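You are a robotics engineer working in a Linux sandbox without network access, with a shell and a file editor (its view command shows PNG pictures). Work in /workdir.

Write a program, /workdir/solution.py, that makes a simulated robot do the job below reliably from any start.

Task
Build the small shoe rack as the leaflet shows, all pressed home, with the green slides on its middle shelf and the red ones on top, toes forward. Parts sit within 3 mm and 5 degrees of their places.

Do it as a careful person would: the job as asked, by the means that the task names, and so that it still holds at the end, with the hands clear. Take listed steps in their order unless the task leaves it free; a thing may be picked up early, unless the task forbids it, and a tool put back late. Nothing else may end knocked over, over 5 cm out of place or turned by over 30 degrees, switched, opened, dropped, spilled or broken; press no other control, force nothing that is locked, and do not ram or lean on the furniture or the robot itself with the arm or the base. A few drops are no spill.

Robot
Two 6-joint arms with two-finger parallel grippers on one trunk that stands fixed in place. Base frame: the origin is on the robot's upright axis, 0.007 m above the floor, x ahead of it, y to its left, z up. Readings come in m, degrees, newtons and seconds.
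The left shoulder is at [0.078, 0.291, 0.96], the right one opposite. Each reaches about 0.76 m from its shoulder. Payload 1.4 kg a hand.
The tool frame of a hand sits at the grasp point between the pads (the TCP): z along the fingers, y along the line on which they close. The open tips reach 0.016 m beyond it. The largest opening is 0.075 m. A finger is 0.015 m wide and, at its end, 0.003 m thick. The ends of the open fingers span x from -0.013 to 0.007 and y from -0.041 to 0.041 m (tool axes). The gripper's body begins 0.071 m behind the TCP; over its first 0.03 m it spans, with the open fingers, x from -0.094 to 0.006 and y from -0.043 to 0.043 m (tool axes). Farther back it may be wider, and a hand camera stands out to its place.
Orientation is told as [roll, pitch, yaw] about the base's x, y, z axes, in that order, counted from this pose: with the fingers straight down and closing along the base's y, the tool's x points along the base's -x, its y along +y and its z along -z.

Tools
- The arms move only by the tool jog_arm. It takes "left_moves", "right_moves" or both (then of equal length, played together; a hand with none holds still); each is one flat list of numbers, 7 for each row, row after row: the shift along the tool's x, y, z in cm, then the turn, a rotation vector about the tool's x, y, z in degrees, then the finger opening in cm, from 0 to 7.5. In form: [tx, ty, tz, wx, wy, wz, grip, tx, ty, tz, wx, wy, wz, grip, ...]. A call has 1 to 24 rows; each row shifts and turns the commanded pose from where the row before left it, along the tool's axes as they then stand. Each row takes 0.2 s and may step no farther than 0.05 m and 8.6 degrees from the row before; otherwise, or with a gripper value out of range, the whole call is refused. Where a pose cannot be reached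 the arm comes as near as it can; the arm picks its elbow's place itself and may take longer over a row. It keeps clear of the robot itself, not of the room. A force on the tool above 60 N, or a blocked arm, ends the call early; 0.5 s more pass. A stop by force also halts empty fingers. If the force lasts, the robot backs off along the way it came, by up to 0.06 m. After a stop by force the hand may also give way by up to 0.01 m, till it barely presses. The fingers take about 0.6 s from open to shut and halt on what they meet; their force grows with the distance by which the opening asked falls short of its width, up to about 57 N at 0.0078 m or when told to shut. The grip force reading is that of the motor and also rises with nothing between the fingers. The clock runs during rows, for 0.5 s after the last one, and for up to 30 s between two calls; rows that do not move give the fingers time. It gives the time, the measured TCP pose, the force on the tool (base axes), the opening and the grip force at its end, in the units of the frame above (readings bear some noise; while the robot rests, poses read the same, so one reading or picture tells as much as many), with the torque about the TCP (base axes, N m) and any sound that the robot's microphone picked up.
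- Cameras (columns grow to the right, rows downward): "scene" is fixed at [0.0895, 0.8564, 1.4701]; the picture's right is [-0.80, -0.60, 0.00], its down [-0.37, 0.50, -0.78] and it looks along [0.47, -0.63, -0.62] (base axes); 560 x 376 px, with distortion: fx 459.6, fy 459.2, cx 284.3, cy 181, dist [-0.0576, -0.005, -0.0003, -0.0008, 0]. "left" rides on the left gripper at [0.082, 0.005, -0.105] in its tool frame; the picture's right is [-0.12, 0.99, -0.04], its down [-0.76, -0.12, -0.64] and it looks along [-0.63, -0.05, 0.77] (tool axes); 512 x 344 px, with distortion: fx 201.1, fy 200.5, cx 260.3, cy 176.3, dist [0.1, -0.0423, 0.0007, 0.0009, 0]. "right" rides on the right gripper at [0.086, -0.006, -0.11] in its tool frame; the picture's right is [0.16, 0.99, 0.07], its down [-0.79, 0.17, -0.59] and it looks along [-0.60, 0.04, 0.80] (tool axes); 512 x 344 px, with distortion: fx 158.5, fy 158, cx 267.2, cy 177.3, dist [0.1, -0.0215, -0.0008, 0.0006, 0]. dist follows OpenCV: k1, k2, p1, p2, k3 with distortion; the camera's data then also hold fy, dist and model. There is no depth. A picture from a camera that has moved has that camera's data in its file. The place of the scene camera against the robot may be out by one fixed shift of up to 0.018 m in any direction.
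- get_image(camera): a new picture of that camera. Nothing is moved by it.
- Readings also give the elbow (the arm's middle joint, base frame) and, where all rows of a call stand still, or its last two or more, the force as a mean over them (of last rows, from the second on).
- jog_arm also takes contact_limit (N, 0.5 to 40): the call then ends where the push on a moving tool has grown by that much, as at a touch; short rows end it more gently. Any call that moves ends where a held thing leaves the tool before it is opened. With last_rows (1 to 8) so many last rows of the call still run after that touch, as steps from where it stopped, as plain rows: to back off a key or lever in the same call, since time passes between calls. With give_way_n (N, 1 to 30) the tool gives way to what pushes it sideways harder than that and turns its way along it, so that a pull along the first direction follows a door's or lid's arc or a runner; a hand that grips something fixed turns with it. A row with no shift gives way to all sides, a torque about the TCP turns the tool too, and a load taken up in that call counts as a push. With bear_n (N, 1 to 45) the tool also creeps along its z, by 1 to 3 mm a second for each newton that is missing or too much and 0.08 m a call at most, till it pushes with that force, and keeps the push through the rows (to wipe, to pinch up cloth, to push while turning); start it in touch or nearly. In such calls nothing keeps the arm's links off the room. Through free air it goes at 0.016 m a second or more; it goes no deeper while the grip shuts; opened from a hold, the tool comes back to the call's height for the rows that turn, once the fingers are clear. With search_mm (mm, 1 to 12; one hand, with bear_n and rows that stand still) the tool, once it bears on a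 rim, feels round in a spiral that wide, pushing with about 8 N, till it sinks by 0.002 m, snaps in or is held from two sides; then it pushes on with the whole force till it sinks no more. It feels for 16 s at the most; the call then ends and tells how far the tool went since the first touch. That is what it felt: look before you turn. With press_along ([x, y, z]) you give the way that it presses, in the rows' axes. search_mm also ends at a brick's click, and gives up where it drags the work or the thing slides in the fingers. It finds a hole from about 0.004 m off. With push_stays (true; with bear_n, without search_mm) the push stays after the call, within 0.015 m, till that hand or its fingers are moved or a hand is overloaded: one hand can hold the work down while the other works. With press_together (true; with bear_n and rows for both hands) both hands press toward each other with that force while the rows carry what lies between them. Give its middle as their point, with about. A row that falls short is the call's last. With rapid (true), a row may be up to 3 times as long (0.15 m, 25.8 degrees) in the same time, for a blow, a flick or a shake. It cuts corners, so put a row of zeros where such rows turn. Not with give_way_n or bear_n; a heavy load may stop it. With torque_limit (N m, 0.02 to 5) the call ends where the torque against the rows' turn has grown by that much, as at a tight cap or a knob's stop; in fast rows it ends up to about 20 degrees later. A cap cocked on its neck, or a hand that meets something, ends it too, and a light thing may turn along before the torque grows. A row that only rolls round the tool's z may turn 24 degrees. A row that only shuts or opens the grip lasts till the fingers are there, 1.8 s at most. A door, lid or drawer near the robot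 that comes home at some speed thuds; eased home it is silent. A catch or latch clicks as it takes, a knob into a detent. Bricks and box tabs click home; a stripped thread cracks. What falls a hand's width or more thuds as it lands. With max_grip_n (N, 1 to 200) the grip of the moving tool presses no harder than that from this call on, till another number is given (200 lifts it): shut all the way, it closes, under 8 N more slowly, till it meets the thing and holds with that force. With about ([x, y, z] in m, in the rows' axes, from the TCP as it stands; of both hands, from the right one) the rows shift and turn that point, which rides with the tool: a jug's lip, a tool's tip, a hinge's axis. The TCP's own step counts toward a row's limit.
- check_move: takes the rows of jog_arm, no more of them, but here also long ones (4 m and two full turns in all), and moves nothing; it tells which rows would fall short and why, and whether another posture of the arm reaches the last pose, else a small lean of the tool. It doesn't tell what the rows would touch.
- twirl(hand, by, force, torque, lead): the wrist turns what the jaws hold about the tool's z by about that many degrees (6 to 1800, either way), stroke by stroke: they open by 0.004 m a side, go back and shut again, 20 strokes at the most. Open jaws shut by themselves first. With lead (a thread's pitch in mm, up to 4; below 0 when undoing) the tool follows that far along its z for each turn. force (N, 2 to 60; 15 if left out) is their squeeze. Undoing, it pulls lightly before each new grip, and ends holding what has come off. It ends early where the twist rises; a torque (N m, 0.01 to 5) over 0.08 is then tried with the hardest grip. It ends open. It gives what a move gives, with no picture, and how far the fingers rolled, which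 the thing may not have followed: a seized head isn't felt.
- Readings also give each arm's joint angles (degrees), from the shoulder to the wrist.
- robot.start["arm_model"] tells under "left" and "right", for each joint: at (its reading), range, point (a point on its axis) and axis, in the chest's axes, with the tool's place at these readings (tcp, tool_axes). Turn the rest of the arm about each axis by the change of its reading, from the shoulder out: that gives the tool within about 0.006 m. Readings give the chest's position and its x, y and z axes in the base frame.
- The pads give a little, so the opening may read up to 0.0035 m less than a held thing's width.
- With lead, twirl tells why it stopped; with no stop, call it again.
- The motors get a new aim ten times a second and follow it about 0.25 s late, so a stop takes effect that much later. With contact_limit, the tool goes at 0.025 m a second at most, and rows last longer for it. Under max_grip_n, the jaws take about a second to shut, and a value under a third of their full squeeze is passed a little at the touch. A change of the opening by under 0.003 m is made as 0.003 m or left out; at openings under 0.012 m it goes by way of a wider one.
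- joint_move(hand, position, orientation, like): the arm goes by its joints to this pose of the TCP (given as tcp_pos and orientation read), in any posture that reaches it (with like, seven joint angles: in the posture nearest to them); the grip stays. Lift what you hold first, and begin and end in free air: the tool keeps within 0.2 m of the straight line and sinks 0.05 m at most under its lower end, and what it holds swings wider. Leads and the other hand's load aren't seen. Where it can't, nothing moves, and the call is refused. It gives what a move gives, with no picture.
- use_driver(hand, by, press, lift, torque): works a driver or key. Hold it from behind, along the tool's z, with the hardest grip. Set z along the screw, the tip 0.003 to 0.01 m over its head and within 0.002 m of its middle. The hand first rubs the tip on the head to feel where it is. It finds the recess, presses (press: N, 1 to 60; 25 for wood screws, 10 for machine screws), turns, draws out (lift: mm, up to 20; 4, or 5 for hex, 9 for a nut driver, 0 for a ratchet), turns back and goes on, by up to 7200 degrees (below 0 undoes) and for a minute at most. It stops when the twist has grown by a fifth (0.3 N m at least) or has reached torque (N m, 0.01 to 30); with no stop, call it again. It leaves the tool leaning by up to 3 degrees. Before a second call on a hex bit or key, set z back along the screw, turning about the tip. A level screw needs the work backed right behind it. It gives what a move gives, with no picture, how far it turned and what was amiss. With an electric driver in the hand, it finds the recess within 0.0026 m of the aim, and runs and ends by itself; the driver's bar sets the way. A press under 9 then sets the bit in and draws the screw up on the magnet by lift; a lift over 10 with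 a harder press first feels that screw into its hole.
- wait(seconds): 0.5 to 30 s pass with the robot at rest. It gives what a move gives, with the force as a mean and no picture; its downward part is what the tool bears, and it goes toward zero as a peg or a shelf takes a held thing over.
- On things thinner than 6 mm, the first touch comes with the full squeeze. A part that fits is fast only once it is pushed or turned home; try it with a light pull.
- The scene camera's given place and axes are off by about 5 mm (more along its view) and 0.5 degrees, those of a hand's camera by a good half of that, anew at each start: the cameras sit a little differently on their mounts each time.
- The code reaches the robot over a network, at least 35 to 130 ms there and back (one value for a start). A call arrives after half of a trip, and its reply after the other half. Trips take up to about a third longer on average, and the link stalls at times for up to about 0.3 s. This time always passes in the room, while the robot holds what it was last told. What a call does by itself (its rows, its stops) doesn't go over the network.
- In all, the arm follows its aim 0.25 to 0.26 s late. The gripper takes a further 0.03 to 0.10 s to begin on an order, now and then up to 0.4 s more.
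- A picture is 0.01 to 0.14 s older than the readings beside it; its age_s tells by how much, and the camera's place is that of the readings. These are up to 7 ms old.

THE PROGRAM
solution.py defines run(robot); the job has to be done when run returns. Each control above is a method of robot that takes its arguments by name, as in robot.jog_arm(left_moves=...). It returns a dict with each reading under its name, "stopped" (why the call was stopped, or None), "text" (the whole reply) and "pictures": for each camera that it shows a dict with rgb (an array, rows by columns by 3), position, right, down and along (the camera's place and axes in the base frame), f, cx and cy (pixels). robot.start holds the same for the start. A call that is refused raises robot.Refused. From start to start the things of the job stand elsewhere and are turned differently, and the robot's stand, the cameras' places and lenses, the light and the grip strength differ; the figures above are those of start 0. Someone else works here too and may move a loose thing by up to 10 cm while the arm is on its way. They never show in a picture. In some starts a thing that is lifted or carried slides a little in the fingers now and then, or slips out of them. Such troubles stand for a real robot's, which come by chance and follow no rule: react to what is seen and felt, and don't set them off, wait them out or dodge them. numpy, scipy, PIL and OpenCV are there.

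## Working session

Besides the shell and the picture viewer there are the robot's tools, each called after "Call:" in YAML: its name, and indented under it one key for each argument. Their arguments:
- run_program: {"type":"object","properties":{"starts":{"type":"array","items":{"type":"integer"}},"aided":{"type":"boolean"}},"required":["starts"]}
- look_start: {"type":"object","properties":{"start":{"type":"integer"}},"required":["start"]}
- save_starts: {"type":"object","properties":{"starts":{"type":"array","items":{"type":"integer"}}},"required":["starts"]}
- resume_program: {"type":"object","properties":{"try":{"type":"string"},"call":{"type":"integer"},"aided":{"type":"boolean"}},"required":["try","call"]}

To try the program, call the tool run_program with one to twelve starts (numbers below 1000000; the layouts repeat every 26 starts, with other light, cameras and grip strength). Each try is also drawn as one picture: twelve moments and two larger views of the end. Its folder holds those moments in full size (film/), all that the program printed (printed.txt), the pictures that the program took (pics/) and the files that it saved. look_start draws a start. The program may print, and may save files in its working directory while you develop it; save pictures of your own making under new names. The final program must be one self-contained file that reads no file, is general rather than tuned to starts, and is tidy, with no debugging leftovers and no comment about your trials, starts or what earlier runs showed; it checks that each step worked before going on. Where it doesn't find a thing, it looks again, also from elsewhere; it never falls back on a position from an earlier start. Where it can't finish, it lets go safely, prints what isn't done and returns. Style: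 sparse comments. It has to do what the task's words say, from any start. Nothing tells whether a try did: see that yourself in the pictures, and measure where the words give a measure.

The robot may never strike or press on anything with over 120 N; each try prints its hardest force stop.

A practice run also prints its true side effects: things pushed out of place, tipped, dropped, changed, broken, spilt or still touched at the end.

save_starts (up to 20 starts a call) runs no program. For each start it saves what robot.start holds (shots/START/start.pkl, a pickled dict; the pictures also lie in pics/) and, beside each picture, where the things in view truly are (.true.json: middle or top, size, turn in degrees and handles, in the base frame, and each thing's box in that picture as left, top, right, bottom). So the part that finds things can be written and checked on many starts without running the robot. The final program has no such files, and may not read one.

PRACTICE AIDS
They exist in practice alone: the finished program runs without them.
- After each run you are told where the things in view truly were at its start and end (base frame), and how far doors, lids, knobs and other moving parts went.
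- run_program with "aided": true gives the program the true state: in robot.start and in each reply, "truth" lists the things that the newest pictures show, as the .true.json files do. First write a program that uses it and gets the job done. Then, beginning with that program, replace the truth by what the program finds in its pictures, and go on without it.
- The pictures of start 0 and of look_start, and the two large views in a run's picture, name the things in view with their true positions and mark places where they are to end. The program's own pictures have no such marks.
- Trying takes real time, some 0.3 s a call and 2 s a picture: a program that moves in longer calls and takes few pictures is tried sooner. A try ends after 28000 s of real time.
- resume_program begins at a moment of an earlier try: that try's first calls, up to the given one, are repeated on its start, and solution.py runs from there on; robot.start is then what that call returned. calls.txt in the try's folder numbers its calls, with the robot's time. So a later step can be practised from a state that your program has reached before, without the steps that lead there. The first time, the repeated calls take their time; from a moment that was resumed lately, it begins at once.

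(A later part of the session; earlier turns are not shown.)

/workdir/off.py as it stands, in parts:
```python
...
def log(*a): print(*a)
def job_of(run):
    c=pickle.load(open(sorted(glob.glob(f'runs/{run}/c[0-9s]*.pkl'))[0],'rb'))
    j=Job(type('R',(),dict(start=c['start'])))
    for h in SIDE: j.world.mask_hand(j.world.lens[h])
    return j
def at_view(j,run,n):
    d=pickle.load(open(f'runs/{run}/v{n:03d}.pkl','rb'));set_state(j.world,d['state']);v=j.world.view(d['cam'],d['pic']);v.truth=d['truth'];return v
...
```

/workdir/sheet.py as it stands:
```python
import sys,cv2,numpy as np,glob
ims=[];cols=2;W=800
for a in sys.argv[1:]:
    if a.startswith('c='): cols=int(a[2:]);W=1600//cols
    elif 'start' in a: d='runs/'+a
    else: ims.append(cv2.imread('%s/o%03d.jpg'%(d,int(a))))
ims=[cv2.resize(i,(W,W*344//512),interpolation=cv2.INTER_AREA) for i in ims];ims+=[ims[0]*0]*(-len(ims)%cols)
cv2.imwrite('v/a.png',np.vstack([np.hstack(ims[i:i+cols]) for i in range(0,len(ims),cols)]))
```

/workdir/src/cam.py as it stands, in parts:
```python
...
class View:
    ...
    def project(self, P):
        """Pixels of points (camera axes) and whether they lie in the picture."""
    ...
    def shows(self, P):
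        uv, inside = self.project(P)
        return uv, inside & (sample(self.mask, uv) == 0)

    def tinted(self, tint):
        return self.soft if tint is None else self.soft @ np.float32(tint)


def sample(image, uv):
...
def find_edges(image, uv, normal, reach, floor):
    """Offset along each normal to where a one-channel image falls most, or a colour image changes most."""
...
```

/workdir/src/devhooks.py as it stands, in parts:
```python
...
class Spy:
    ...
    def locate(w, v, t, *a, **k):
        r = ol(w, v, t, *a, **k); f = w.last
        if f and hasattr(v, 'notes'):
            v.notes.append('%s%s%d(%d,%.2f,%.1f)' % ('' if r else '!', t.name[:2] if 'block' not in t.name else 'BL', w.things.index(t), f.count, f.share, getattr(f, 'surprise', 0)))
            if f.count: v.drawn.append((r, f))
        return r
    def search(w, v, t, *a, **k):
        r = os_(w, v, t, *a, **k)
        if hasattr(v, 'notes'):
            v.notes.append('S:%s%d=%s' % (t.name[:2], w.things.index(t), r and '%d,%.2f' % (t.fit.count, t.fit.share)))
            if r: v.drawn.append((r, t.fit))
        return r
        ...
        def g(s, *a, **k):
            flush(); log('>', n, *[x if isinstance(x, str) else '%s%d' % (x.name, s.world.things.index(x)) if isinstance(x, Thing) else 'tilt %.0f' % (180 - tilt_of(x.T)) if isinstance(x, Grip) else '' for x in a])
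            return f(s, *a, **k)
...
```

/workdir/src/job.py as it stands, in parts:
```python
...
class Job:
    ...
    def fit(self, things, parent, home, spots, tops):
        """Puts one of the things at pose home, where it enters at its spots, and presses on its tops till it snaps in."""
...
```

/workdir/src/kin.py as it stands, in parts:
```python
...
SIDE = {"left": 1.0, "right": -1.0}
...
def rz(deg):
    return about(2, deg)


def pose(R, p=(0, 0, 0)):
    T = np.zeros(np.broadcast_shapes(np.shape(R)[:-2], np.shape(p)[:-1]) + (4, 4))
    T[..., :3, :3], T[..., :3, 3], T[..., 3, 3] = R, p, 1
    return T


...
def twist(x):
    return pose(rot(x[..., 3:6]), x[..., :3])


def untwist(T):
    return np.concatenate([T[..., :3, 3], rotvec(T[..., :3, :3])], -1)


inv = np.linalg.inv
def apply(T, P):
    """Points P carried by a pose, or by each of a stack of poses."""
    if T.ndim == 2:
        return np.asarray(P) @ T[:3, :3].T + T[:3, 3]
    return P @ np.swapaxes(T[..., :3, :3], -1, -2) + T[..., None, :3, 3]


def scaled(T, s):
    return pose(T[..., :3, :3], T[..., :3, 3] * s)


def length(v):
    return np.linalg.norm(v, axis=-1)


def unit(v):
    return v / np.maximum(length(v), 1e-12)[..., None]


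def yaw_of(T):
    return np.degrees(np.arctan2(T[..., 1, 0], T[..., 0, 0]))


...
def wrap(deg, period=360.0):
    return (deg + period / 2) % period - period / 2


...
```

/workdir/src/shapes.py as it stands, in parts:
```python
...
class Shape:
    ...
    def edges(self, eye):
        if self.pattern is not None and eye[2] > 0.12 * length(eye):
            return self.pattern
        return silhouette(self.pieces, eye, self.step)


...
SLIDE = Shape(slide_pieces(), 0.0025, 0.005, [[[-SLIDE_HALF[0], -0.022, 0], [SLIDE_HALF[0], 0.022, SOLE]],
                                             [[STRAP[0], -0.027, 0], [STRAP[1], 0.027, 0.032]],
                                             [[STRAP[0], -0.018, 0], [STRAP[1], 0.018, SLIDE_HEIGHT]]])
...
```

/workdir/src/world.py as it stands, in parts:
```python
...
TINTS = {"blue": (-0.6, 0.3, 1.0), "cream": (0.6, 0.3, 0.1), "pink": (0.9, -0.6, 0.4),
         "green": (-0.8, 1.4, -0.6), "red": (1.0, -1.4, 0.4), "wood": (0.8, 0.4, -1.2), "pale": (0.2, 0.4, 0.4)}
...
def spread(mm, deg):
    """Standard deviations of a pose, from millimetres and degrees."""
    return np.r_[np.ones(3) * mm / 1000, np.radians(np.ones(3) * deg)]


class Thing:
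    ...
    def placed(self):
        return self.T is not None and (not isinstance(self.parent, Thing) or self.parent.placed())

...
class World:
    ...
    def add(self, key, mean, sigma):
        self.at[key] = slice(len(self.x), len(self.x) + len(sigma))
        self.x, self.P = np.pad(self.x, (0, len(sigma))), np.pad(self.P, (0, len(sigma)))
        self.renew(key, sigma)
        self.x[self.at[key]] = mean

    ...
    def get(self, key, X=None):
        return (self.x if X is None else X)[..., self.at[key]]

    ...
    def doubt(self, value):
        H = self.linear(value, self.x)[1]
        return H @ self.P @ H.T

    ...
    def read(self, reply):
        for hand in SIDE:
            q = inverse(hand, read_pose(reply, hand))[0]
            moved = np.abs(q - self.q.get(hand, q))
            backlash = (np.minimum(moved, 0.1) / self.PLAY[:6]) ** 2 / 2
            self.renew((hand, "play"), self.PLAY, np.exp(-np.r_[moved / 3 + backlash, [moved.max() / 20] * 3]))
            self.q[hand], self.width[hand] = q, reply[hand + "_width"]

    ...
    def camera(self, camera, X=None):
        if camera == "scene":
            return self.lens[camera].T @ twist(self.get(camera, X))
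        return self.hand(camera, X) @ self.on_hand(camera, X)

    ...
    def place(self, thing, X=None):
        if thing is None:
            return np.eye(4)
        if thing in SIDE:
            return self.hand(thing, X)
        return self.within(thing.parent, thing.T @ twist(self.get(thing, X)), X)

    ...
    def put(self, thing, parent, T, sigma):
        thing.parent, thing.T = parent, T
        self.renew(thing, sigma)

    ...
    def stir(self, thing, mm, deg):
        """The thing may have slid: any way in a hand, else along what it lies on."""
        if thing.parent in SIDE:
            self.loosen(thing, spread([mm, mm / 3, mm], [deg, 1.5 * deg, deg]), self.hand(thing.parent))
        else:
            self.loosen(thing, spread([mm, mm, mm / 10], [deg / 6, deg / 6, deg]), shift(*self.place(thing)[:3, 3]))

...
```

View /workdir/v/a.png

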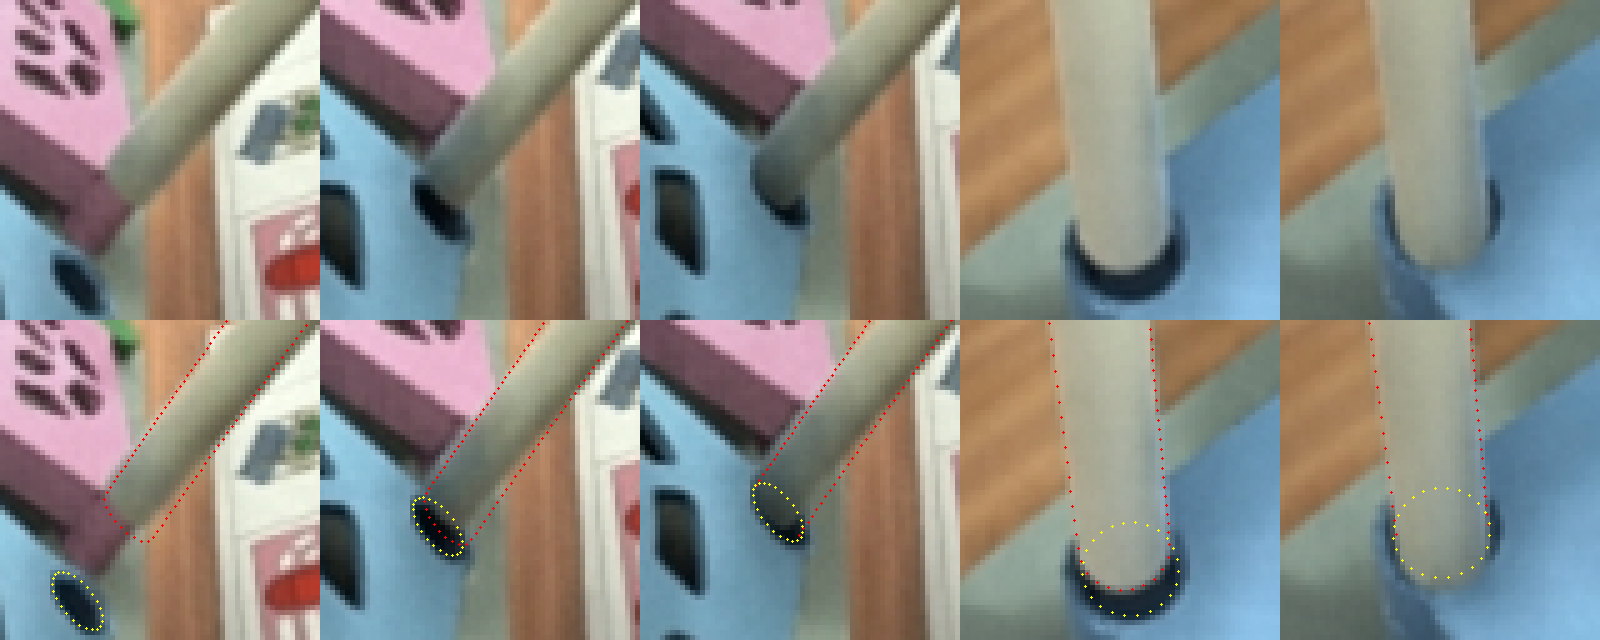

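```bash
cd /workdir && sed -n '/STEP 5/,/TROUBLE/p' runs/027_start16/log.txt | cut -c1-150 | head -40
```

```text
[  338 #254] STEP 5 a green slide
[  343 #255] > take right green slide5 tilt 33
[  346 #258]   view 121 right bl1(221,0.78,0.8) cr0(62,0.71,2.0) pi2(389,0.92,1.6) gr5(75,0.83,1.1)
[  346 #258]   view 122 scene bl1(147,0.90,0.7) cr0(182,0.89,1.5) !gr5(0,0.00,0.0)
[  348 #261]   view 123 right bl1(128,0.74,0.6) cr0(59,0.67,1.3) pi2(300,0.91,1.1) !gr5(47,0.54,1.0) gr5(63,0.72,1.1)
[  348 #261]   view 124 scene bl1(146,0.87,0.5) cr0(184,0.90,0.9)
[  351 #264]   view 125 right cr0(54,0.66,0.6) pi2(136,0.79,0.7) gr5(54,0.68,1.4)
[  351 #264]   view 126 scene bl1(148,0.89,0.4) cr0(183,0.90,0.7)
[  351 #264] grip miss [ 2.  -0.1 -1.1] [0.03 0.29 0.31]
[  356 #266] width 0.0448 0.051719235734648344
[  360 #269]   view 127 right bl1(116,0.83,1.0) cr0(140,0.88,3.3) pi2(221,0.99,0.7) !gr5(25,0.49,0.7) !gr5(28,0.55,0.7) gr5(32,0.62,1.2)
[  360 #269] slip [-3.1 -1.7  4.5] [ 5.43 -4.33 -2.61]
[  363 #271]   view 128 right cr0(364,0.96,1.4) pi2(238,0.96,1.0) !gr5(29,0.57,0.5) !gr5(28,0.55,0.6) gr5(33,0.61,1.5)
[  363 #271] slip [-6.2  1.3  7.5] [ 0.17 -7.94  5.15]
[  365 #273]   view 129 right bl1(105,0.97,0.6) cr0(356,0.84,1.1) pi2(245,0.97,0.8) !gr5(31,0.58,0.5) !gr5(30,0.57,0.3) gr5(33,0.62,0.1)
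[  365 #273] slip [-0.3  0.1  0.4] [-0.8  -0.49  0.36]
[  365 #273] CHECKPOINT s5
[  365 #273] > watch left  
[  370 #277]   view 130 right bl1(100,0.92,0.3) cr0(381,0.91,0.4) pi2(242,0.95,0.3) !gr5(19,0.36,0.1) !gr5(20,0.38,0.2) gr5(40,0.71,2.3)
[  370 #277]   view 131 left bl1(126,0.83,0.6) cr0(434,0.82,1.3) !gr5(17,0.22,0.5) !gr5(39,0.43,3.3) !gr5(2,0.02,0.0)
[  370 #277]   view 132 scene bl1(420,0.95,0.2) cr0(237,0.92,0.4) pi2(95,0.98,0.2)
[  376 #281]   view 133 right bl1(179,0.82,0.6) cr0(328,0.80,2.4) pi2(73,1.00,0.9) gr5(40,0.71,0.5)
[  376 #281]   view 134 left bl1(129,0.90,0.5) cr0(314,0.79,0.4) !gr5(13,0.13,0.2)
[  376 #281] seen [-0.7 -2.   6.6] [-0.7 -1.9  6.8] [-0.2 -1.1  1.2]
[  379 #284]   view 135 right bl1(212,0.89,0.8) cr0(297,0.73,1.7) gr5(41,0.73,0.5)
[  379 #284]   view 136 left bl1(126,0.87,0.2) cr0(289,0.78,0.2) !gr5(13,0.13,0.1)
[  379 #284] seen [0.1 0.7 2.1] [0.1 0.7 2.5] [0.4 0.2 1.1]
[  379 #284] sink
[  381 #287]   view 137 right bl1(226,0.86,0.5) cr0(334,0.83,1.4) gr5(37,0.66,0.3)
[  381 #287]   view 138 left bl1(129,0.88,0.2) cr0(280,0.77,0.2) !gr5(10,0.10,0.2)
[  381 #287] seen [0.9 0.8 0.4] [0.9 0.9 0.7] [-0.2 -0.2  0.4]
[  381 #287] > release right cream shelf0
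[  386 #292]   view 139 right cr0(245,0.95,0.8) !gr5(31,0.60,6.0) gr5(51,1.00,4.5)
[  386 #292]   view 140 left bl1(130,0.89,0.1) cr0(309,0.85,0.2) !gr5(29,0.24,1.3) gr5(88,0.70,1.7)
[  386 #292]   view 141 scene bl1(420,0.96,0.2) cr0(223,0.93,0.1) pi2(98,0.99,0.2)
[  386 #292] slide off [13.5 -3.5 -1.2] [-0.05 -0.43  5.07]
[  386 #292] TROUBLE the green slide lies off its place
```

```bash
cd /workdir && python sheet.py c=3 027_start16 121 125 127 135 136 137 139 140 141
```

```text
(no output)
```

View /workdir/v/a.png

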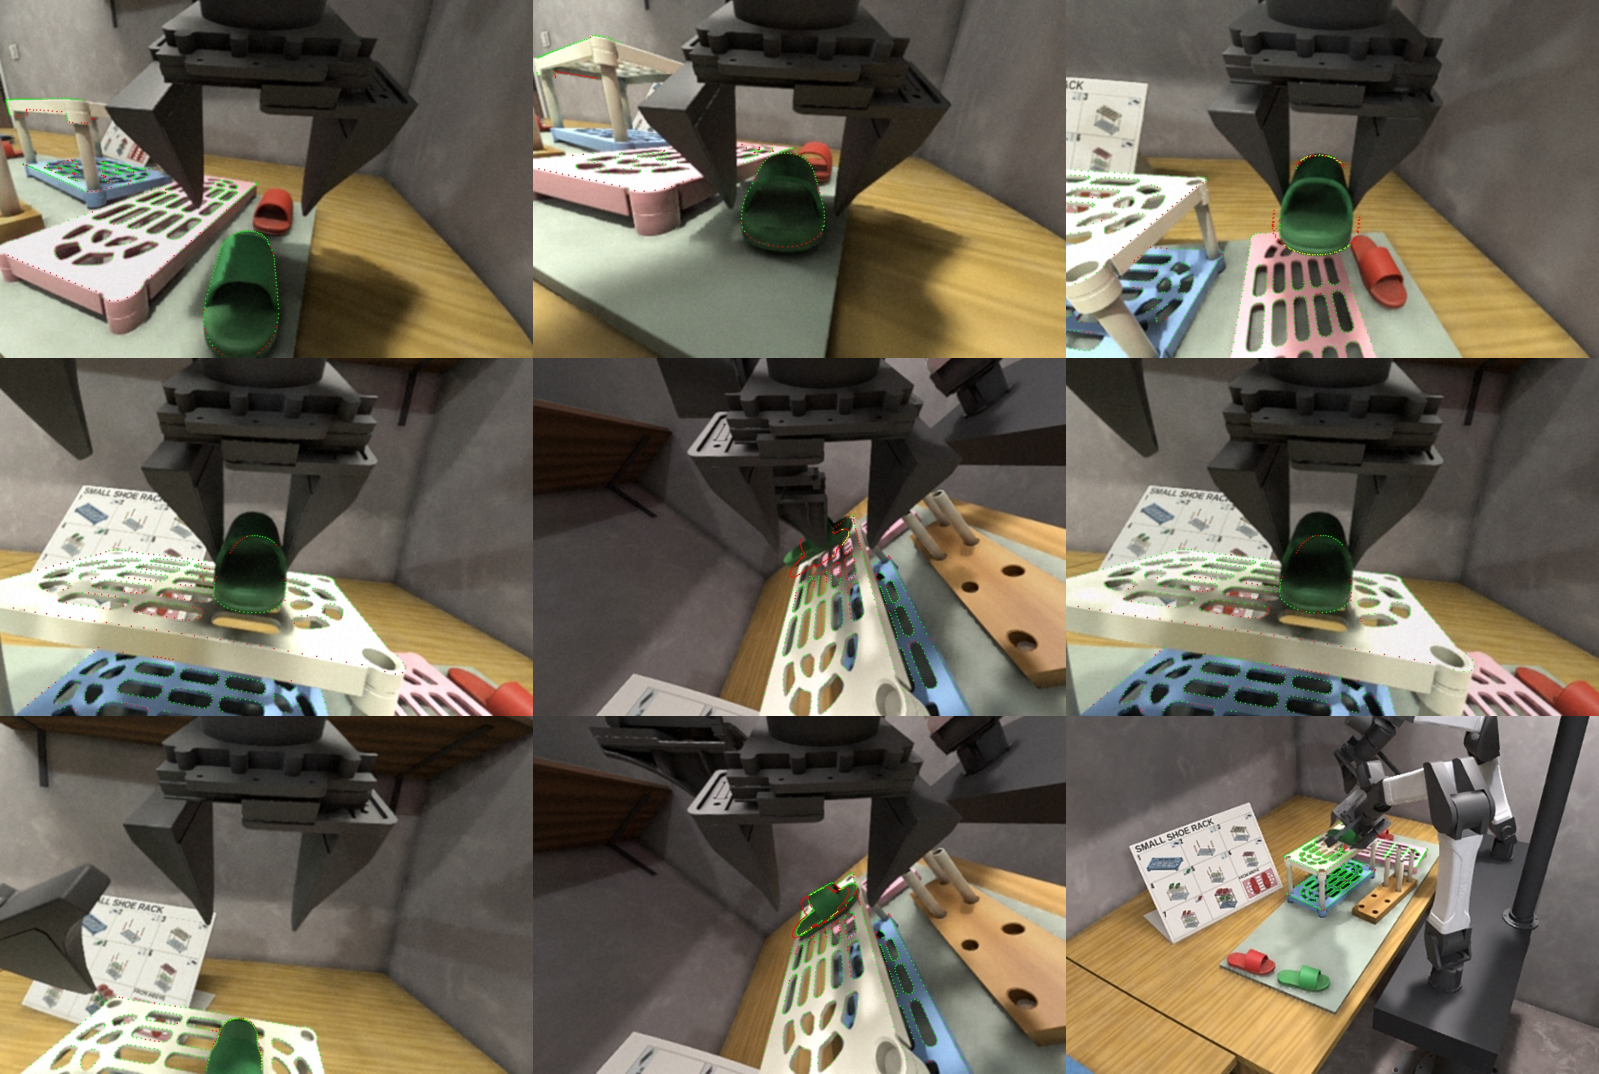

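```bash
cd /workdir && cat >> off.py <<'E'
def crop(w,v,th,size=400,extra=None,fit=None):
    T=scaled(inv(w.camera(v.camera))@w.place(th),1/w.size);uv,ok=v.project(apply(T,th.shape.edges(inv(T)[:3,3])[:,:3]))
    c=((uv.min(0)+uv.max(0))/2);r=np.ptp(uv,axis=0).max()*.62;k=size/2/r
    im=cv2.warpAffine(v.rgb,np.array([[k,0,size/2-k*c[0]],[0,k,size/2-k*c[1]]]),(size,size),flags=cv2.INTER_CUBIC)
    im=np.uint8(255*(im/255)**.7)
    if fit is None:
        for u in uv[ok]: cv2.circle(im,tuple(int(round(a)) for a in (u-c)*k+size/2),1,(255,0,255),-1)
    elif fit and fit.count:
        for u,m in zip(fit.uv,fit.met): cv2.circle(im,tuple(int(round(a)) for a in (u-c)*k+size/2),1,(0,0,255) if m else (255,0,255),-1)
    return im if v.camera=='scene' else im[::-1,::-1]
def tile(ims,c=4):
    ims=list(ims)+[ims[0]*0]*(-len(ims)%c);cv2.imwrite('v/a.png',np.vstack([np.hstack(ims[i:i+c]) for i in range(0,len(ims),c)])[...,::-1])
E
cat > /tmp/a.py <<'E'
exec(open('off.py').read())
run='027_start16';j=job_of(run);w=j.world;ims=[];th=w.things[5]
for n in (121,123,125,127,139,140):
    v=at_view(j,run,n)
    if n>130: w.stir(th,8,8)
    if n!=127:
        for t in w.shelves+[th]: w.locate(v,t)
    ims.append(crop(w,v,th))
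print([t for t in v.truth if 'green' in t['name']])
run='027_start11';j=job_of(run);w=j.world
import re
L=open(f'runs/{run}/log.txt').read().split('STEP 5')[1];k=int(re.search(r'take \w+ green slide(\d)',L)[1]);th=w.things[k]
for n in [int(m) for m in re.findall(r'view (\d+) [lr].*gr%d'%k,L)][:8]:
    v=at_view(j,run,n)
    if len(ims)<12: ims.append(crop(w,v,th));print(n,v.camera,th.parent)
tile(ims)
E
python /tmp/a.py
```

```text
[{'name': 'small green slide', 'centre': [0.371, 0.358, 0.783], 'size': [0.127, 0.054, 0.047], 'yaw': -164.0, 'tilt': 0, 'foot_top_z': [0.759, 0.807]}, {'name': 'small green slide', 'centre': [0.478, -0.08, 0.933], 'size': [0.127, 0.054, 0.047], 'yaw': 177.0, 'tilt': 0, 'foot_top_z': [0.91, 0.957]}]
124 left None
126 left None
128 left None
130 left left
131 left left
132 left left
```

View /workdir/v/a.png

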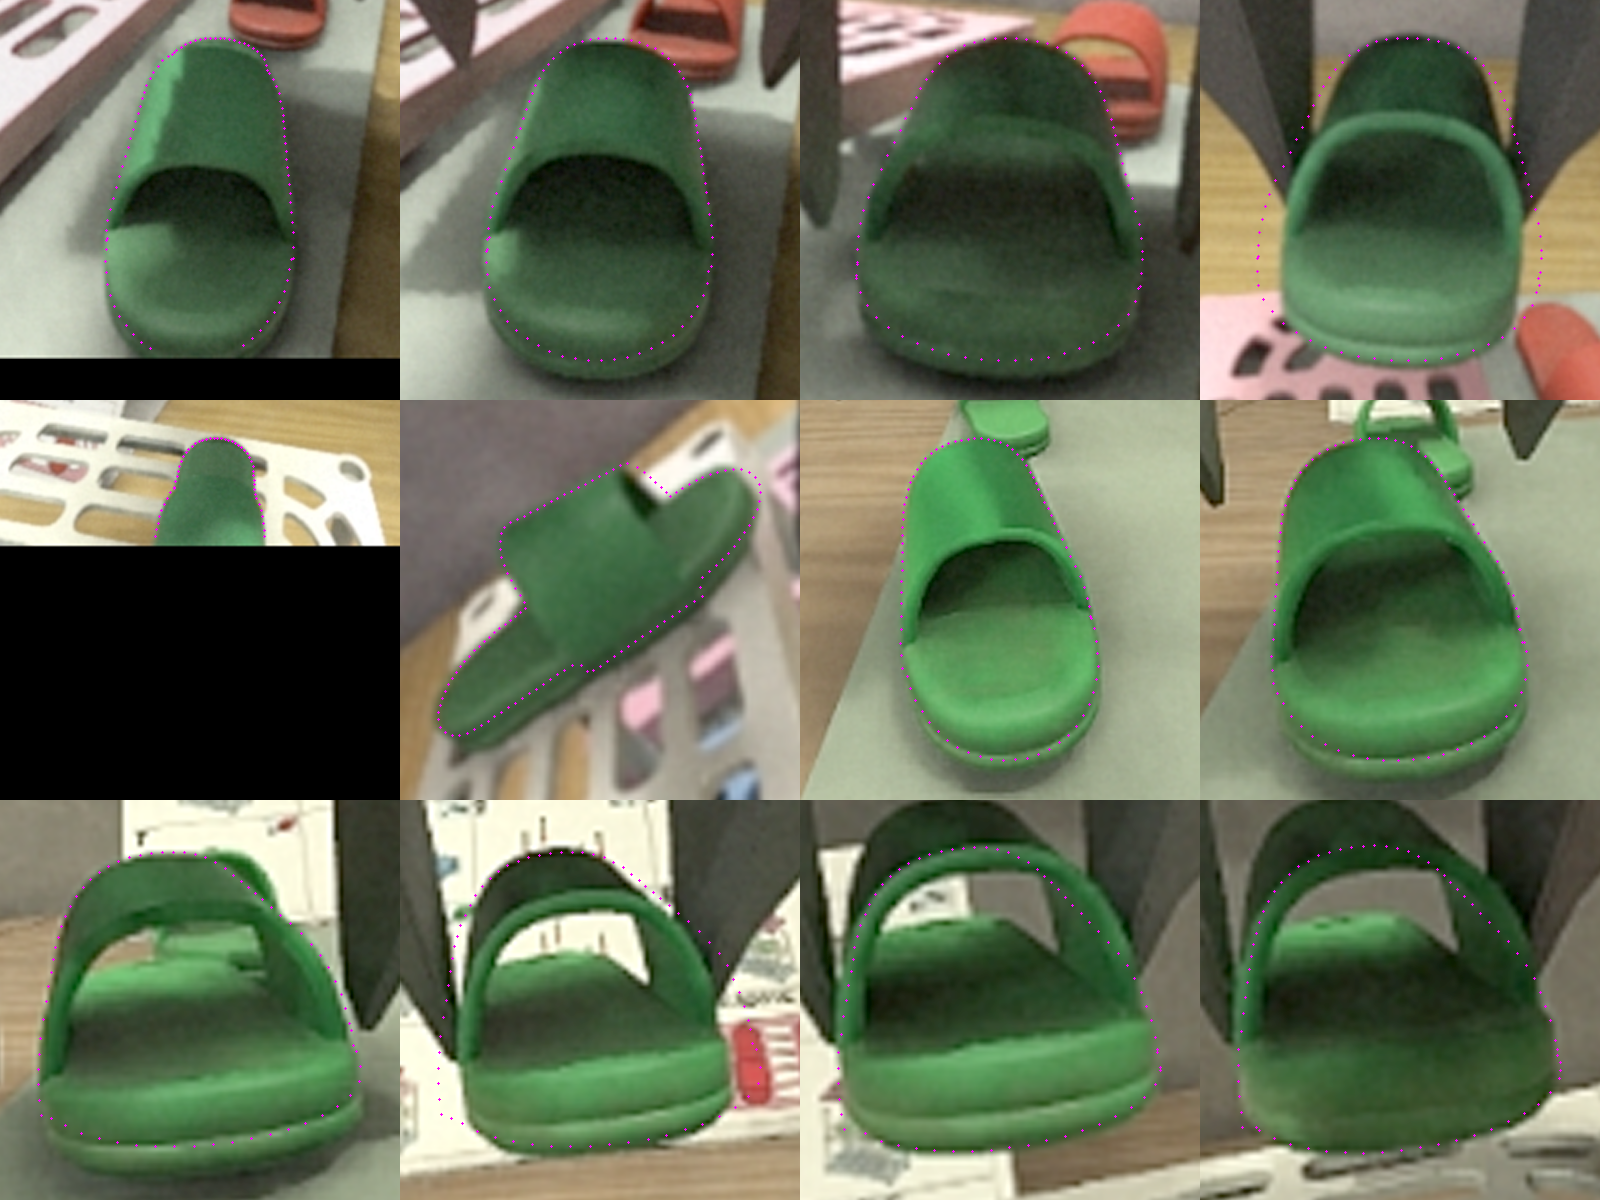

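```bash
cd /workdir && ls runs | tr '\n' ' '; cat > t3.py <<'E'
exec(open('off.py').read())
from scipy.optimize import least_squares
from scipy.sparse import lil_matrix
def ratio(v,c): return 300*v.tinted(TINTS[c])/(v.soft.sum(2)+30)
D=[]
for run in sorted(glob.glob('runs/02[37]*'))+sorted(glob.glob('runs/018*')):
    run=run[5:]
    try: j=job_of(run)
    except Exception as e: print(run,e);continue
    w=j.world;n0=len(D);used=[]
    for f in sorted(glob.glob(f'runs/{run}/v*.pkl')):
        n=int(f[-7:-4]);v=at_view(j,run,n)
        if v.camera=='scene' or len(w.x)!=len(w.P) or n<13: continue
        loc=0
        for th in w.slides:
            if not th.placed() or th.parent in SIDE: continue
            T=scaled(inv(w.camera(v.camera))@w.place(th),1/w.size);eye=inv(T)[:3,3]
            if length(eye)>.33 or any(length(eye-u)<.025 for u in used): continue
            if v.shows(apply(T,SLIDE.points))[1].mean()<.9: continue
            if not loc: loc=[w.locate(v,t) for t in w.shelves]
            w.stir(th,2,2);w.locate(v,th)
            T=scaled(inv(w.camera(v.camera))@w.place(th),1/w.size);eye=inv(T)[:3,3]
            R=ratio(v,th.colour);uv=v.project(apply(T,SLIDE.edges(eye)[:,:3]))[0]
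            lev=np.median(sample(R,(uv+uv.mean(0))/2));m=np.uint8(R>.55*lev)
            cs=[c[:,0] for c in cv2.findContours(m,cv2.RETR_EXTERNAL,cv2.CHAIN_APPROX_NONE)[0] if cv2.pointPolygonTest(c,tuple(uv.mean(0)),False)>0]
            if not cs or lev<40: continue
            c=cs[0].astype(float);d=length(c[:,None]-uv).min(1)
            if np.percentile(d,97)>.12*np.ptp(uv,axis=0).max() or len(c)<60: continue
            t=unit(np.roll(c,-3,0)-np.roll(c,3,0));nr=np.c_[t[:,1],-t[:,0]];nr*=np.sign(((c-c.mean(0))*nr).sum())
            k=np.linspace(0,len(c)-1,60).astype(int);c,nr=c[k],nr[k]
            o,_=find_edges(R,c,nr,np.full(len(c),2.),2.5);p1=c+o[:,None]*nr
            o2,wt=find_edges(v.soft,p1+.3*nr,nr,np.full(len(c),1.5),2.5);p2=p1+(o2+.3)[:,None]*nr
            prior=w.doubt(lambda X: untwist(inv(T)@scaled(inv(w.camera(v.camera,X))@w.place(th,X),1/w.get('size',X))))+np.diag(spread(2,1)**2)
            lens=copy.copy(v);lens.soft=lens.mask=None
            D.append(dict(run=run,n=n,v=lens,T=T,p1=p1,p2=p2,prior=prior,col=th.colour,lev=lev));used.append(eye)
    print(run,len(D)-n0)
pickle.dump(D,open('/tmp/D.pkl','wb'))
for c in('green','red'): print(c,np.percentile([d['lev'] for d in D if d['col']==c],[0,10,50,90]))
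E
timeout 550 python t3.py
```

```text
003_start0 004_start0 005_start0 006_start0 006_start3 007_start0 008_start0 008_start10 008_start11 008_start13 008_start4 008_start6 009_start0 010_start0 010_start33 011_start16 011_start4 012_start16 012_start4 013_start16 013_start4 014_start16 015_start4 016_start16 017_start16 018_start0 018_start16 018_start4 019_start4 020_start0 021_start0 022_start16 023_start0 023_start11 023_start16 024_start0 025_start0 027_start0 027_start11 027_start16 023_start0 1
023_start11 5
023_start16 8
027_start0 0
027_start11 12
027_start16 21
018_start0 1
018_start16 0
018_start4 0
green [ 45.3202  63.826   85.1427 102.7252]
red [ 66.9432  68.7048  83.4883 105.2863]
```

```bash
cd /workdir && cat > t4.py <<'E'
exec(open('off.py').read())
from scipy.optimize import least_squares
from scipy.sparse import lil_matrix
D=pickle.load(open('/tmp/D.pkl','rb'))
names='hl hw tl tw zb zt ins x0 x1 w0 w1 zs r0 r1 ex'.split()
P0=np.array([23,22.7,31,26.6,1,12.5,2,-4,38.4,27.4,27.4,9.4,41.8,33.1,8.3])
def pieces(p):
    hl,hw,tl,tw,zb,zt,ins,x0,x1,w0,w1,zs,r0,r1,ex=p/1000
    arc=rz(np.arange(0,91,10))[:,:2,0]
    sole=[[x,s*y,z] for z,i in((zb,0),(zt,0),(zt+.0025,ins)) for x,y in np.vstack([[hl-.0675,0]+arc*[i-hl,hw-i],[.0675-tl,0]+arc*[tl-i,tw-i]]) for s in(1,-1)]
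    strap=[[x,s*wd*y,zs+r*z] for y,z in arc**(ex*100) for s in(1,-1) for x,wd,r in((x0,w0,r0),(x1,w1,r1))]
    return [np.array(sole),np.array(strap)]
def res1(d,pc,x,key):
    H=[cv2.convexHull(np.float32(d['v'].project(apply(d['T']@twist(x[:6]/1000),p))[0])) for p in pc]
    return -np.max([[cv2.pointPolygonTest(h,tuple(u),True) for u in d[key]] for h in H],0)
def run(key):
    def f(x):
        pc=pieces(x[:15]);o=[(x[:15]-P0)/1.5]
        for i,d in enumerate(D):
            y=x[15+6*i:21+6*i];o+=[res1(d,pc,y,key),np.linalg.cholesky(inv(d['prior'])).T@y/1000]
        return np.concatenate(o)
    x=np.r_[P0,np.zeros(6*len(D))]
    for it in range(10):
        r=f(x);J=np.zeros((len(r),len(x)))
        for k in range(15): J[:,k]=(f(x+.05*np.eye(len(x))[k])-r)/.05
        for k in range(6):
            e=np.zeros(len(x));e[15+k::6]=.05 if k<3 else .5;g=(f(x+e)-r)/e.max()
            for i in range(len(D)): J[15+66*i:81+66*i,15+6*i+k]=g[15+66*i:81+66*i]
        wt=1/(1+(r/max(.7,3-it*.6))**2);wt[:15]=1
        for i in range(len(D)): wt[75+66*i:81+66*i]=1
        x-=np.linalg.solve(J.T@(J*wt[:,None]),J.T@(wt*r))
    e=f(x)[15:].reshape(-1,66)[:,:60]
    print(key,dict(zip(names,x[:15].round(1).tolist())),np.median(abs(e)),np.percentile((abs(e)<.8).mean(1),[0,10,50]),x[15:].reshape(-1,6).mean(0).round(1));return x
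run('p1');x=run('p2');SLIDE.pieces=pieces(x[:15]);ims=[]
for i in range(1,len(D),4):
    d=D[i];j=job_of(d['run']);w=j.world;v=at_view(j,d['run'],d['n']);th=w.slides[0];w.put(th,None,w.camera(v.camera)@scaled(d['T']@twist(x[15+6*i:21+6*i]/1000),w.size),spread(1,1));ims.append(crop(w,v,th))
tile(ims[:12])
E
timeout 550 python t4.py
```

```text
p1 {'hl': 25.2, 'hw': 23.2, 'tl': 29.7, 'tw': 27.0, 'zb': 7.3, 'zt': 14.2, 'ins': 3.0, 'x0': -3.2, 'x1': 38.0, 'w0': 26.9, 'w1': 27.5, 'zs': 5.9, 'r0': 44.3, 'r1': 36.2, 'ex': 7.8} 0.3715313866661116 [0.4333 0.5833 0.7333] [-0.8 -0.2  0.1  1.8 -7.1  3.5]
p2 {'hl': 25.3, 'hw': 24.1, 'tl': 27.8, 'tw': 27.1, 'zb': 7.1, 'zt': 13.5, 'ins': 1.2, 'x0': -3.6, 'x1': 38.5, 'w0': 27.9, 'w1': 28.0, 'zs': 5.1, 'r0': 45.4, 'r1': 37.4, 'ex': 7.9} 0.3539423977138757 [0.45   0.5617 0.7333] [-0.5  0.   0.1  2.4 -6.4  1.1]
```

View /workdir/v/a.png

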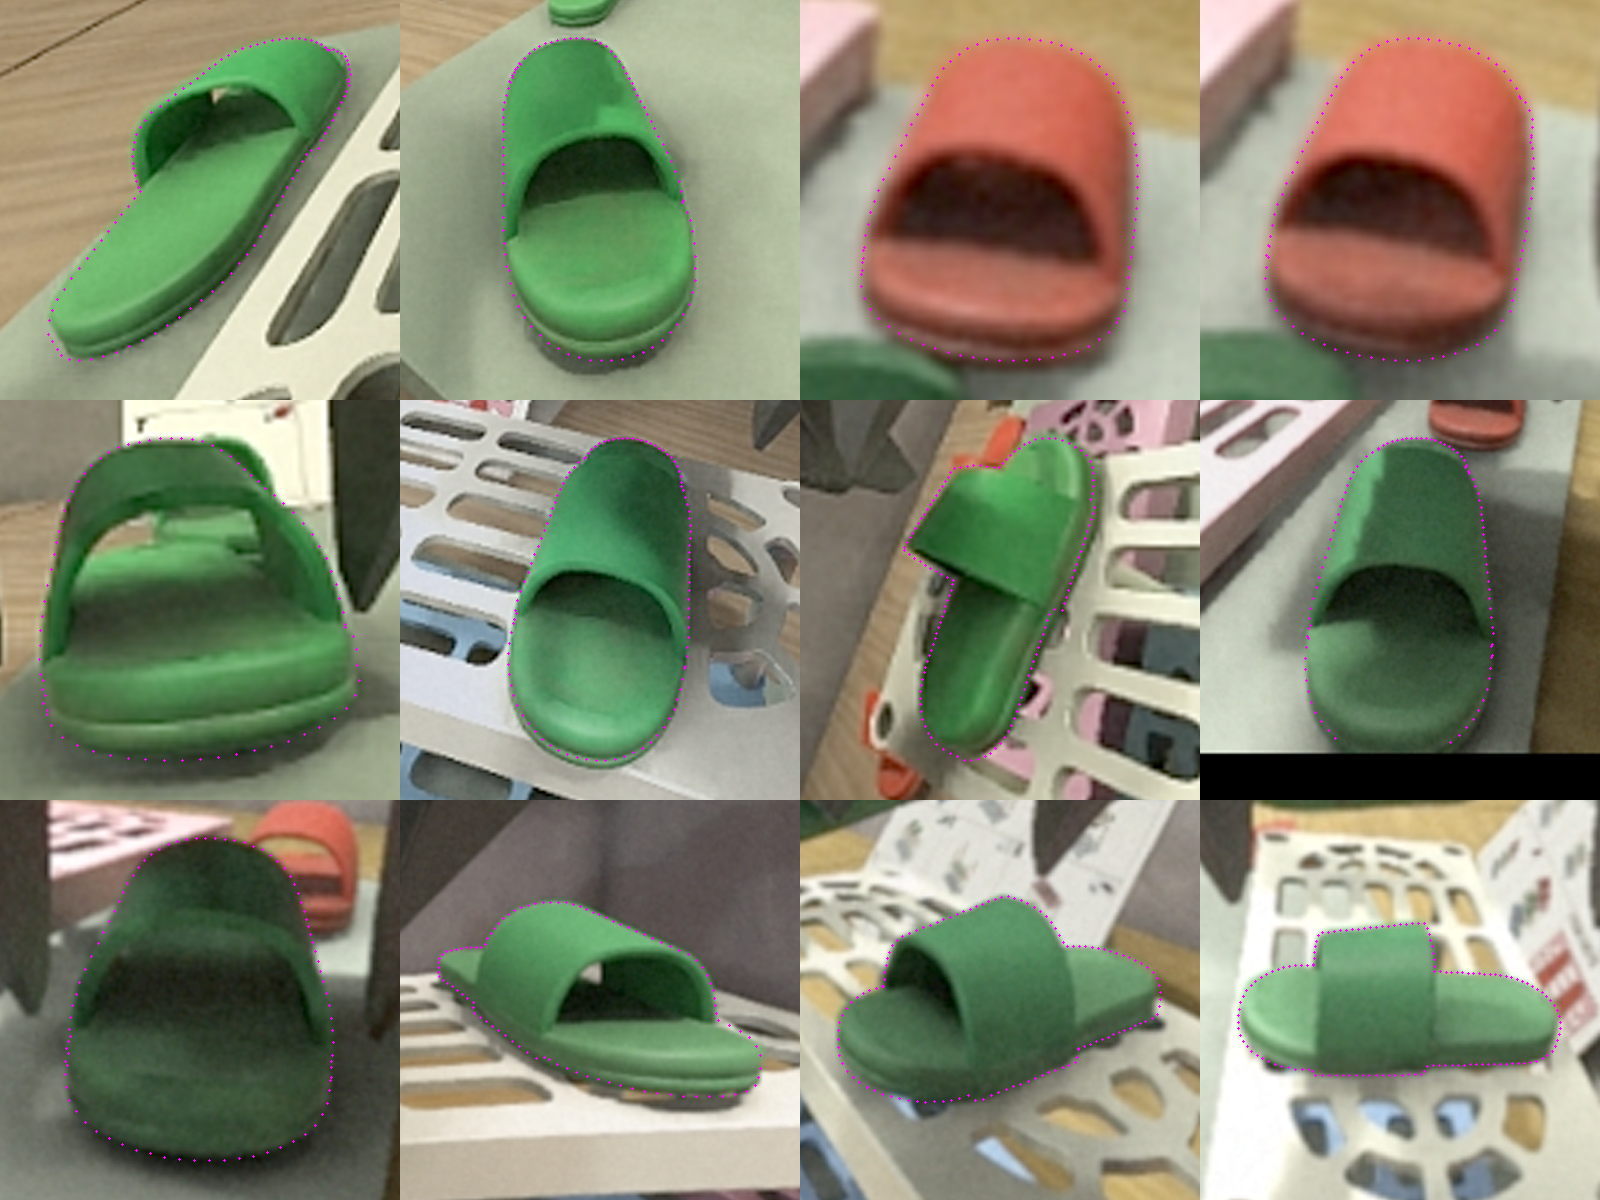

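```bash
cd /workdir && python - <<'E'
s=open('t3.py').read()
s=s.replace("w.stir(th,2,2);w.locate(v,th)\n","""tr=[t for t in v.truth if th.name in t['name'] and length(t['centre'][:2]-w.place(th)[:2,3])<.03 and not t['tilt']]
            sh=[(length(w.place(s_)[:3,3]-w.place(th)[:3,3]),s_,t) for s_,l in zip(w.shelves,loc) if l for t in v.truth if s_.name in t['name'] and s_.parent not in SIDE]
            if not tr or not sh: continue
            _,s_,t=min(sh,key=lambda a:a[0]);S=w.place(s_);yaw=yaw_of(S)+wrap(t['yaw']-yaw_of(S),180)
            w.put(th,None,S@inv(pose(rz(yaw),[*t['centre'][:2],(t['centre'][2]+sum(t['foot_top_z']))/3+.015*w.size]))@pose(rz(tr[0]['yaw']),[*tr[0]['centre'][:2],tr[0]['foot_top_z'][0]]),spread([1,1,.5],[.2,.2,.6]))
""").replace("+np.diag(spread(2,1)**2)","").replace("<.025 for","<.012 for")
open('t3.py','w').write(s)
s=open('t4.py').read()
a=s.index("names=");b=s.index("def res1")
s=s[:a]+'''names='xh hl hw xt tl tw ww zbh zbm zbt zth ztm ztt ins x0 x1 w0 w1 zs r0 r1 ex'.split()
P0=np.array([-67,23,22.7,67,29,27,22,1.5,1.5,3,13,13,13,2,-4,38.4,27.8,27.8,6,44.3,36.5,8.]);N=len(P0)
def pieces(p):
    xh,hl,hw,xt,tl,tw,ww,zbh,zbm,zbt,zth,ztm,ztt,ins,x0,x1,w0,w1,zs,r0,r1,ex=p/1000
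    arc=rz(np.arange(0,111,10))[:,:2,0];out=[]
    for c,l,wd,sg in((xh+hl,hl,hw,-1),(xt-tl,tl,tw,1)):
        out.append(np.array([[x,s*y,np.interp(x,[xh,.03,xt],z)] for z,i in(([zbh,zbm,zbt],0),([zth,ztm,ztt],0),(np.add([zth,ztm,ztt],.0025),ins)) for x,y in [*([c,0]+arc*[sg*(l-i),wd-i]),(-.02,ww-i)] for s in(1,-1)]))
    strap=[[x,s*wd*y,zs+r*z] for y,z in abs(arc[:10])**(ex*100) for s in(1,-1) for x,wd,r in((x0,w0,r0),(x1,w1,r1))]
    return out+[np.array(strap)]
'''+s[b:].replace('15','N').replace('81+','N+66+').replace('75+','N+60+').replace("/1.5]","/2.5]")
open('t4.py','w').write(s)
E
timeout 280 python t3.py | tr '\n' ' '; timeout 290 python t4.py
```

```text
023_start0 1 023_start11 4 023_start16 12 027_start0 0 027_start11 17 027_start16 37 018_start0 1 018_start16 0 018_start4 0 green [ 52.9821  64.0846  87.2241 103.4039] red [ 67.5801  70.2818  84.0335 104.6274] Traceback (most recent call last):
  File "/workdir/t4.py", line 35, in <module>
    run('p1');x=run('p2');SLIDE.pieces=pieces(x[:N]);ims=[]
    ~~~^^^^^^
  File "/workdir/t4.py", line 25, in run
    r=f(x);J=np.zeros((len(r),len(x)))
  File "/workdir/t4.py", line 21, in f
    y=x[N+6*i:21+6*i];o+=[res1(d,pc,y,key),np.linalg.cholesky(inv(d['prior'])).T@y/1000]
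                          ~~~~^^^^^^^^^^^^
  File "/workdir/t4.py", line 15, in res1
    H=[cv2.convexHull(np.float32(d['v'].project(apply(d['T']@twist(x[:6]/1000),p))[0])) for p in pc]
                                                             ~~~~~^^^^^^^^^^^^
  File "src/kin.py", line 62, in twist
    return pose(rot(x[..., 3:6]), x[..., :3])
                ~~~^^^^^^^^^^^^^
  File "src/kin.py", line 20, in rot
    return cv2.Rodrigues(v)[0]
           ~~~~~~~~~~~~~^^^
cv2.error: OpenCV(4.12.0) /io/opencv/modules/calib3d/src/calibration_base.cpp:131: error: (-2:Unspecified error) in function 'void cv::Rodrigues(cv::InputArray, cv::OutputArray, cv::OutputArray)'
> Input matrix must be 1x3 or 3x1 for a rotation vector, or 3x3 for a rotation matrix:
>     '((srcSz == Size(3, 1) || srcSz == Size(1, 3)) && srccn == 1) || (srcSz == Size(1, 1) && srccn == 3) || (srcSz == Size(3, 3) && srccn == 1)'
> where
>     'srcSz' is [1 x 0]
```

View /workdir/v/a.png

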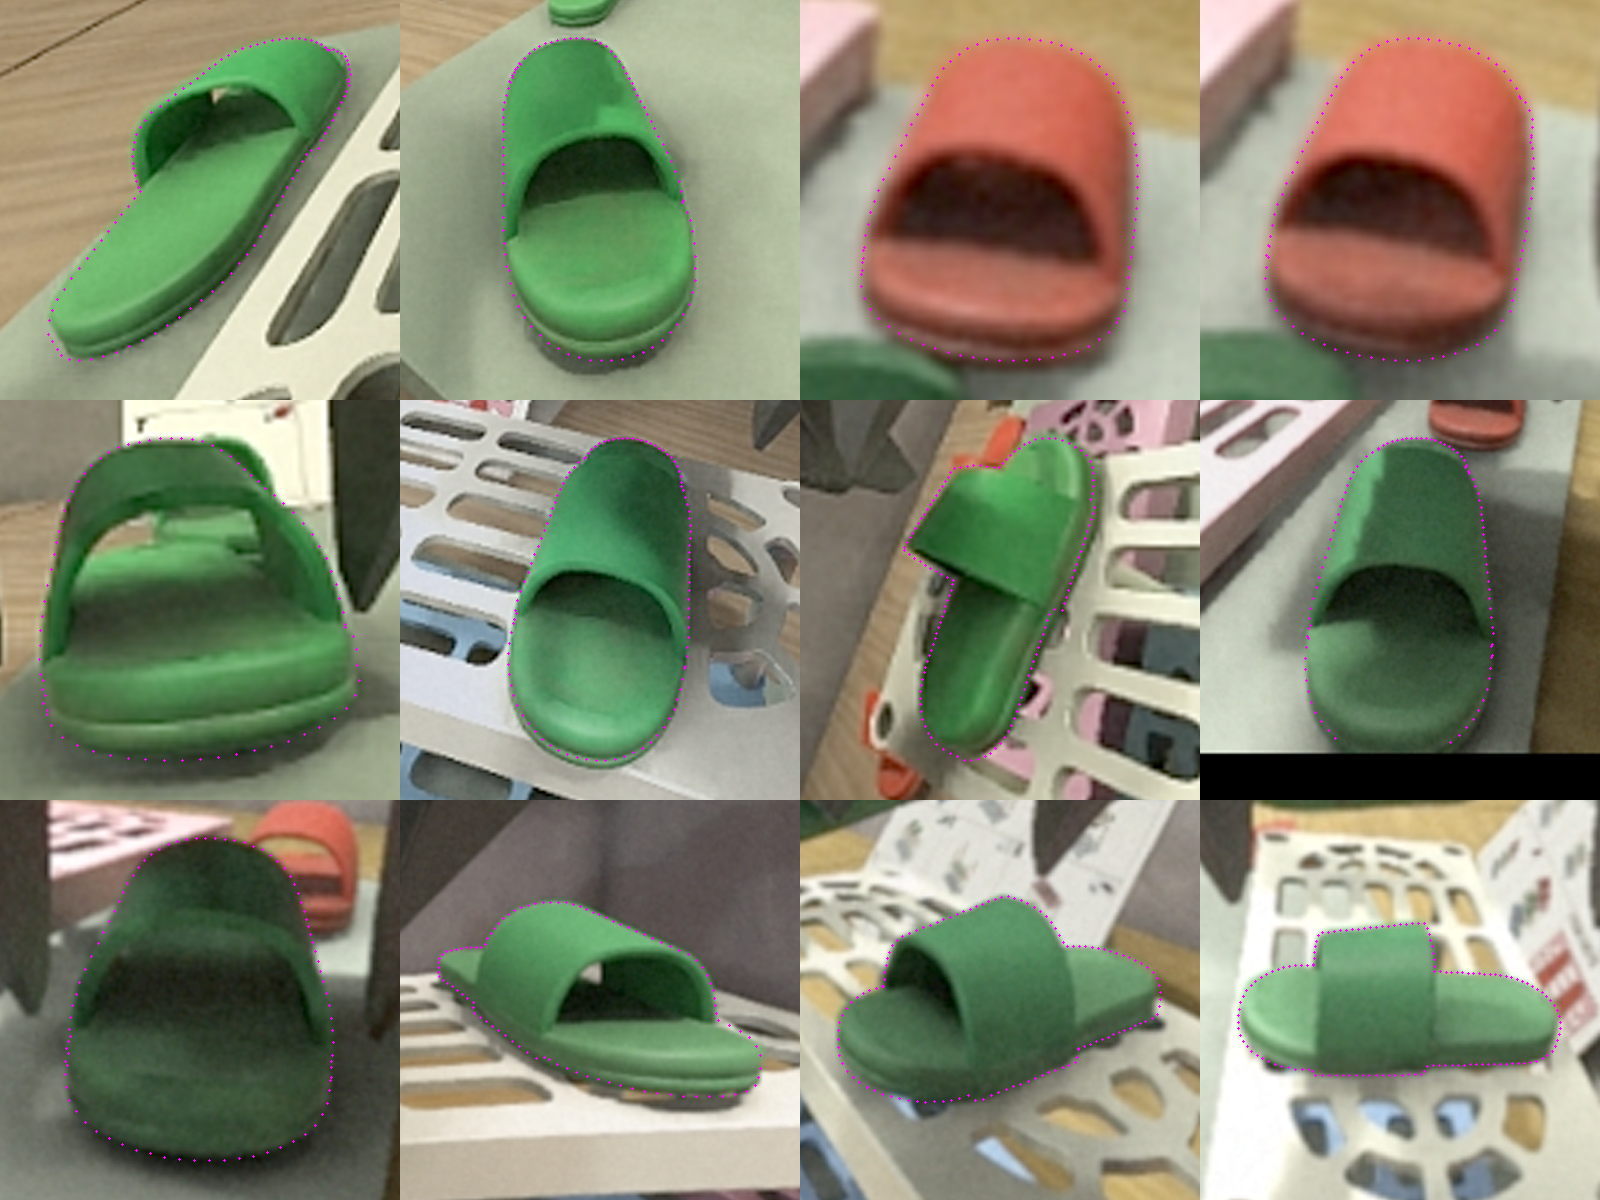

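```bash
cd /workdir && sed -i 's/21+6/N+6+6/g; s/range(1,len(D),4)/range(1,len(D),6)/; s/crop(w,v,th))/crop(w,v,th,330))/' t4.py && timeout 550 python t4.py
```

```text
p1 {'xh': -66.3, 'hl': 24.1, 'hw': 22.4, 'xt': 66.2, 'tl': 27.6, 'tw': 26.2, 'ww': 22.8, 'zbh': 4.2, 'zbm': 1.5, 'zbt': 7.1, 'zth': 15.1, 'ztm': 11.7, 'ztt': 15.4, 'ins': 4.2, 'x0': -3.7, 'x1': 37.0, 'w0': 26.9, 'w1': 27.6, 'zs': 5.6, 'r0': 44.4, 'r1': 35.6, 'ex': 8.0} 0.36381471470723636 [0.4333 0.5833 0.7667] [-0.1 -0.4  0.1  0.   0.   0.2]
p2 {'xh': -67.1, 'hl': 25.0, 'hw': 23.2, 'xt': 66.7, 'tl': 28.4, 'tw': 26.9, 'ww': 23.7, 'zbh': 3.4, 'zbm': 1.1, 'zbt': 7.0, 'zth': 15.2, 'ztm': 12.2, 'ztt': 15.4, 'ins': 3.8, 'x0': -3.8, 'x1': 37.6, 'w0': 27.8, 'w1': 28.0, 'zs': 4.9, 'r0': 45.3, 'r1': 36.8, 'ex': 8.0} 0.2730695146585746 [0.3167 0.585  0.7917] [-0.  -0.2  0.1  0.   0.1 -0.3]
```

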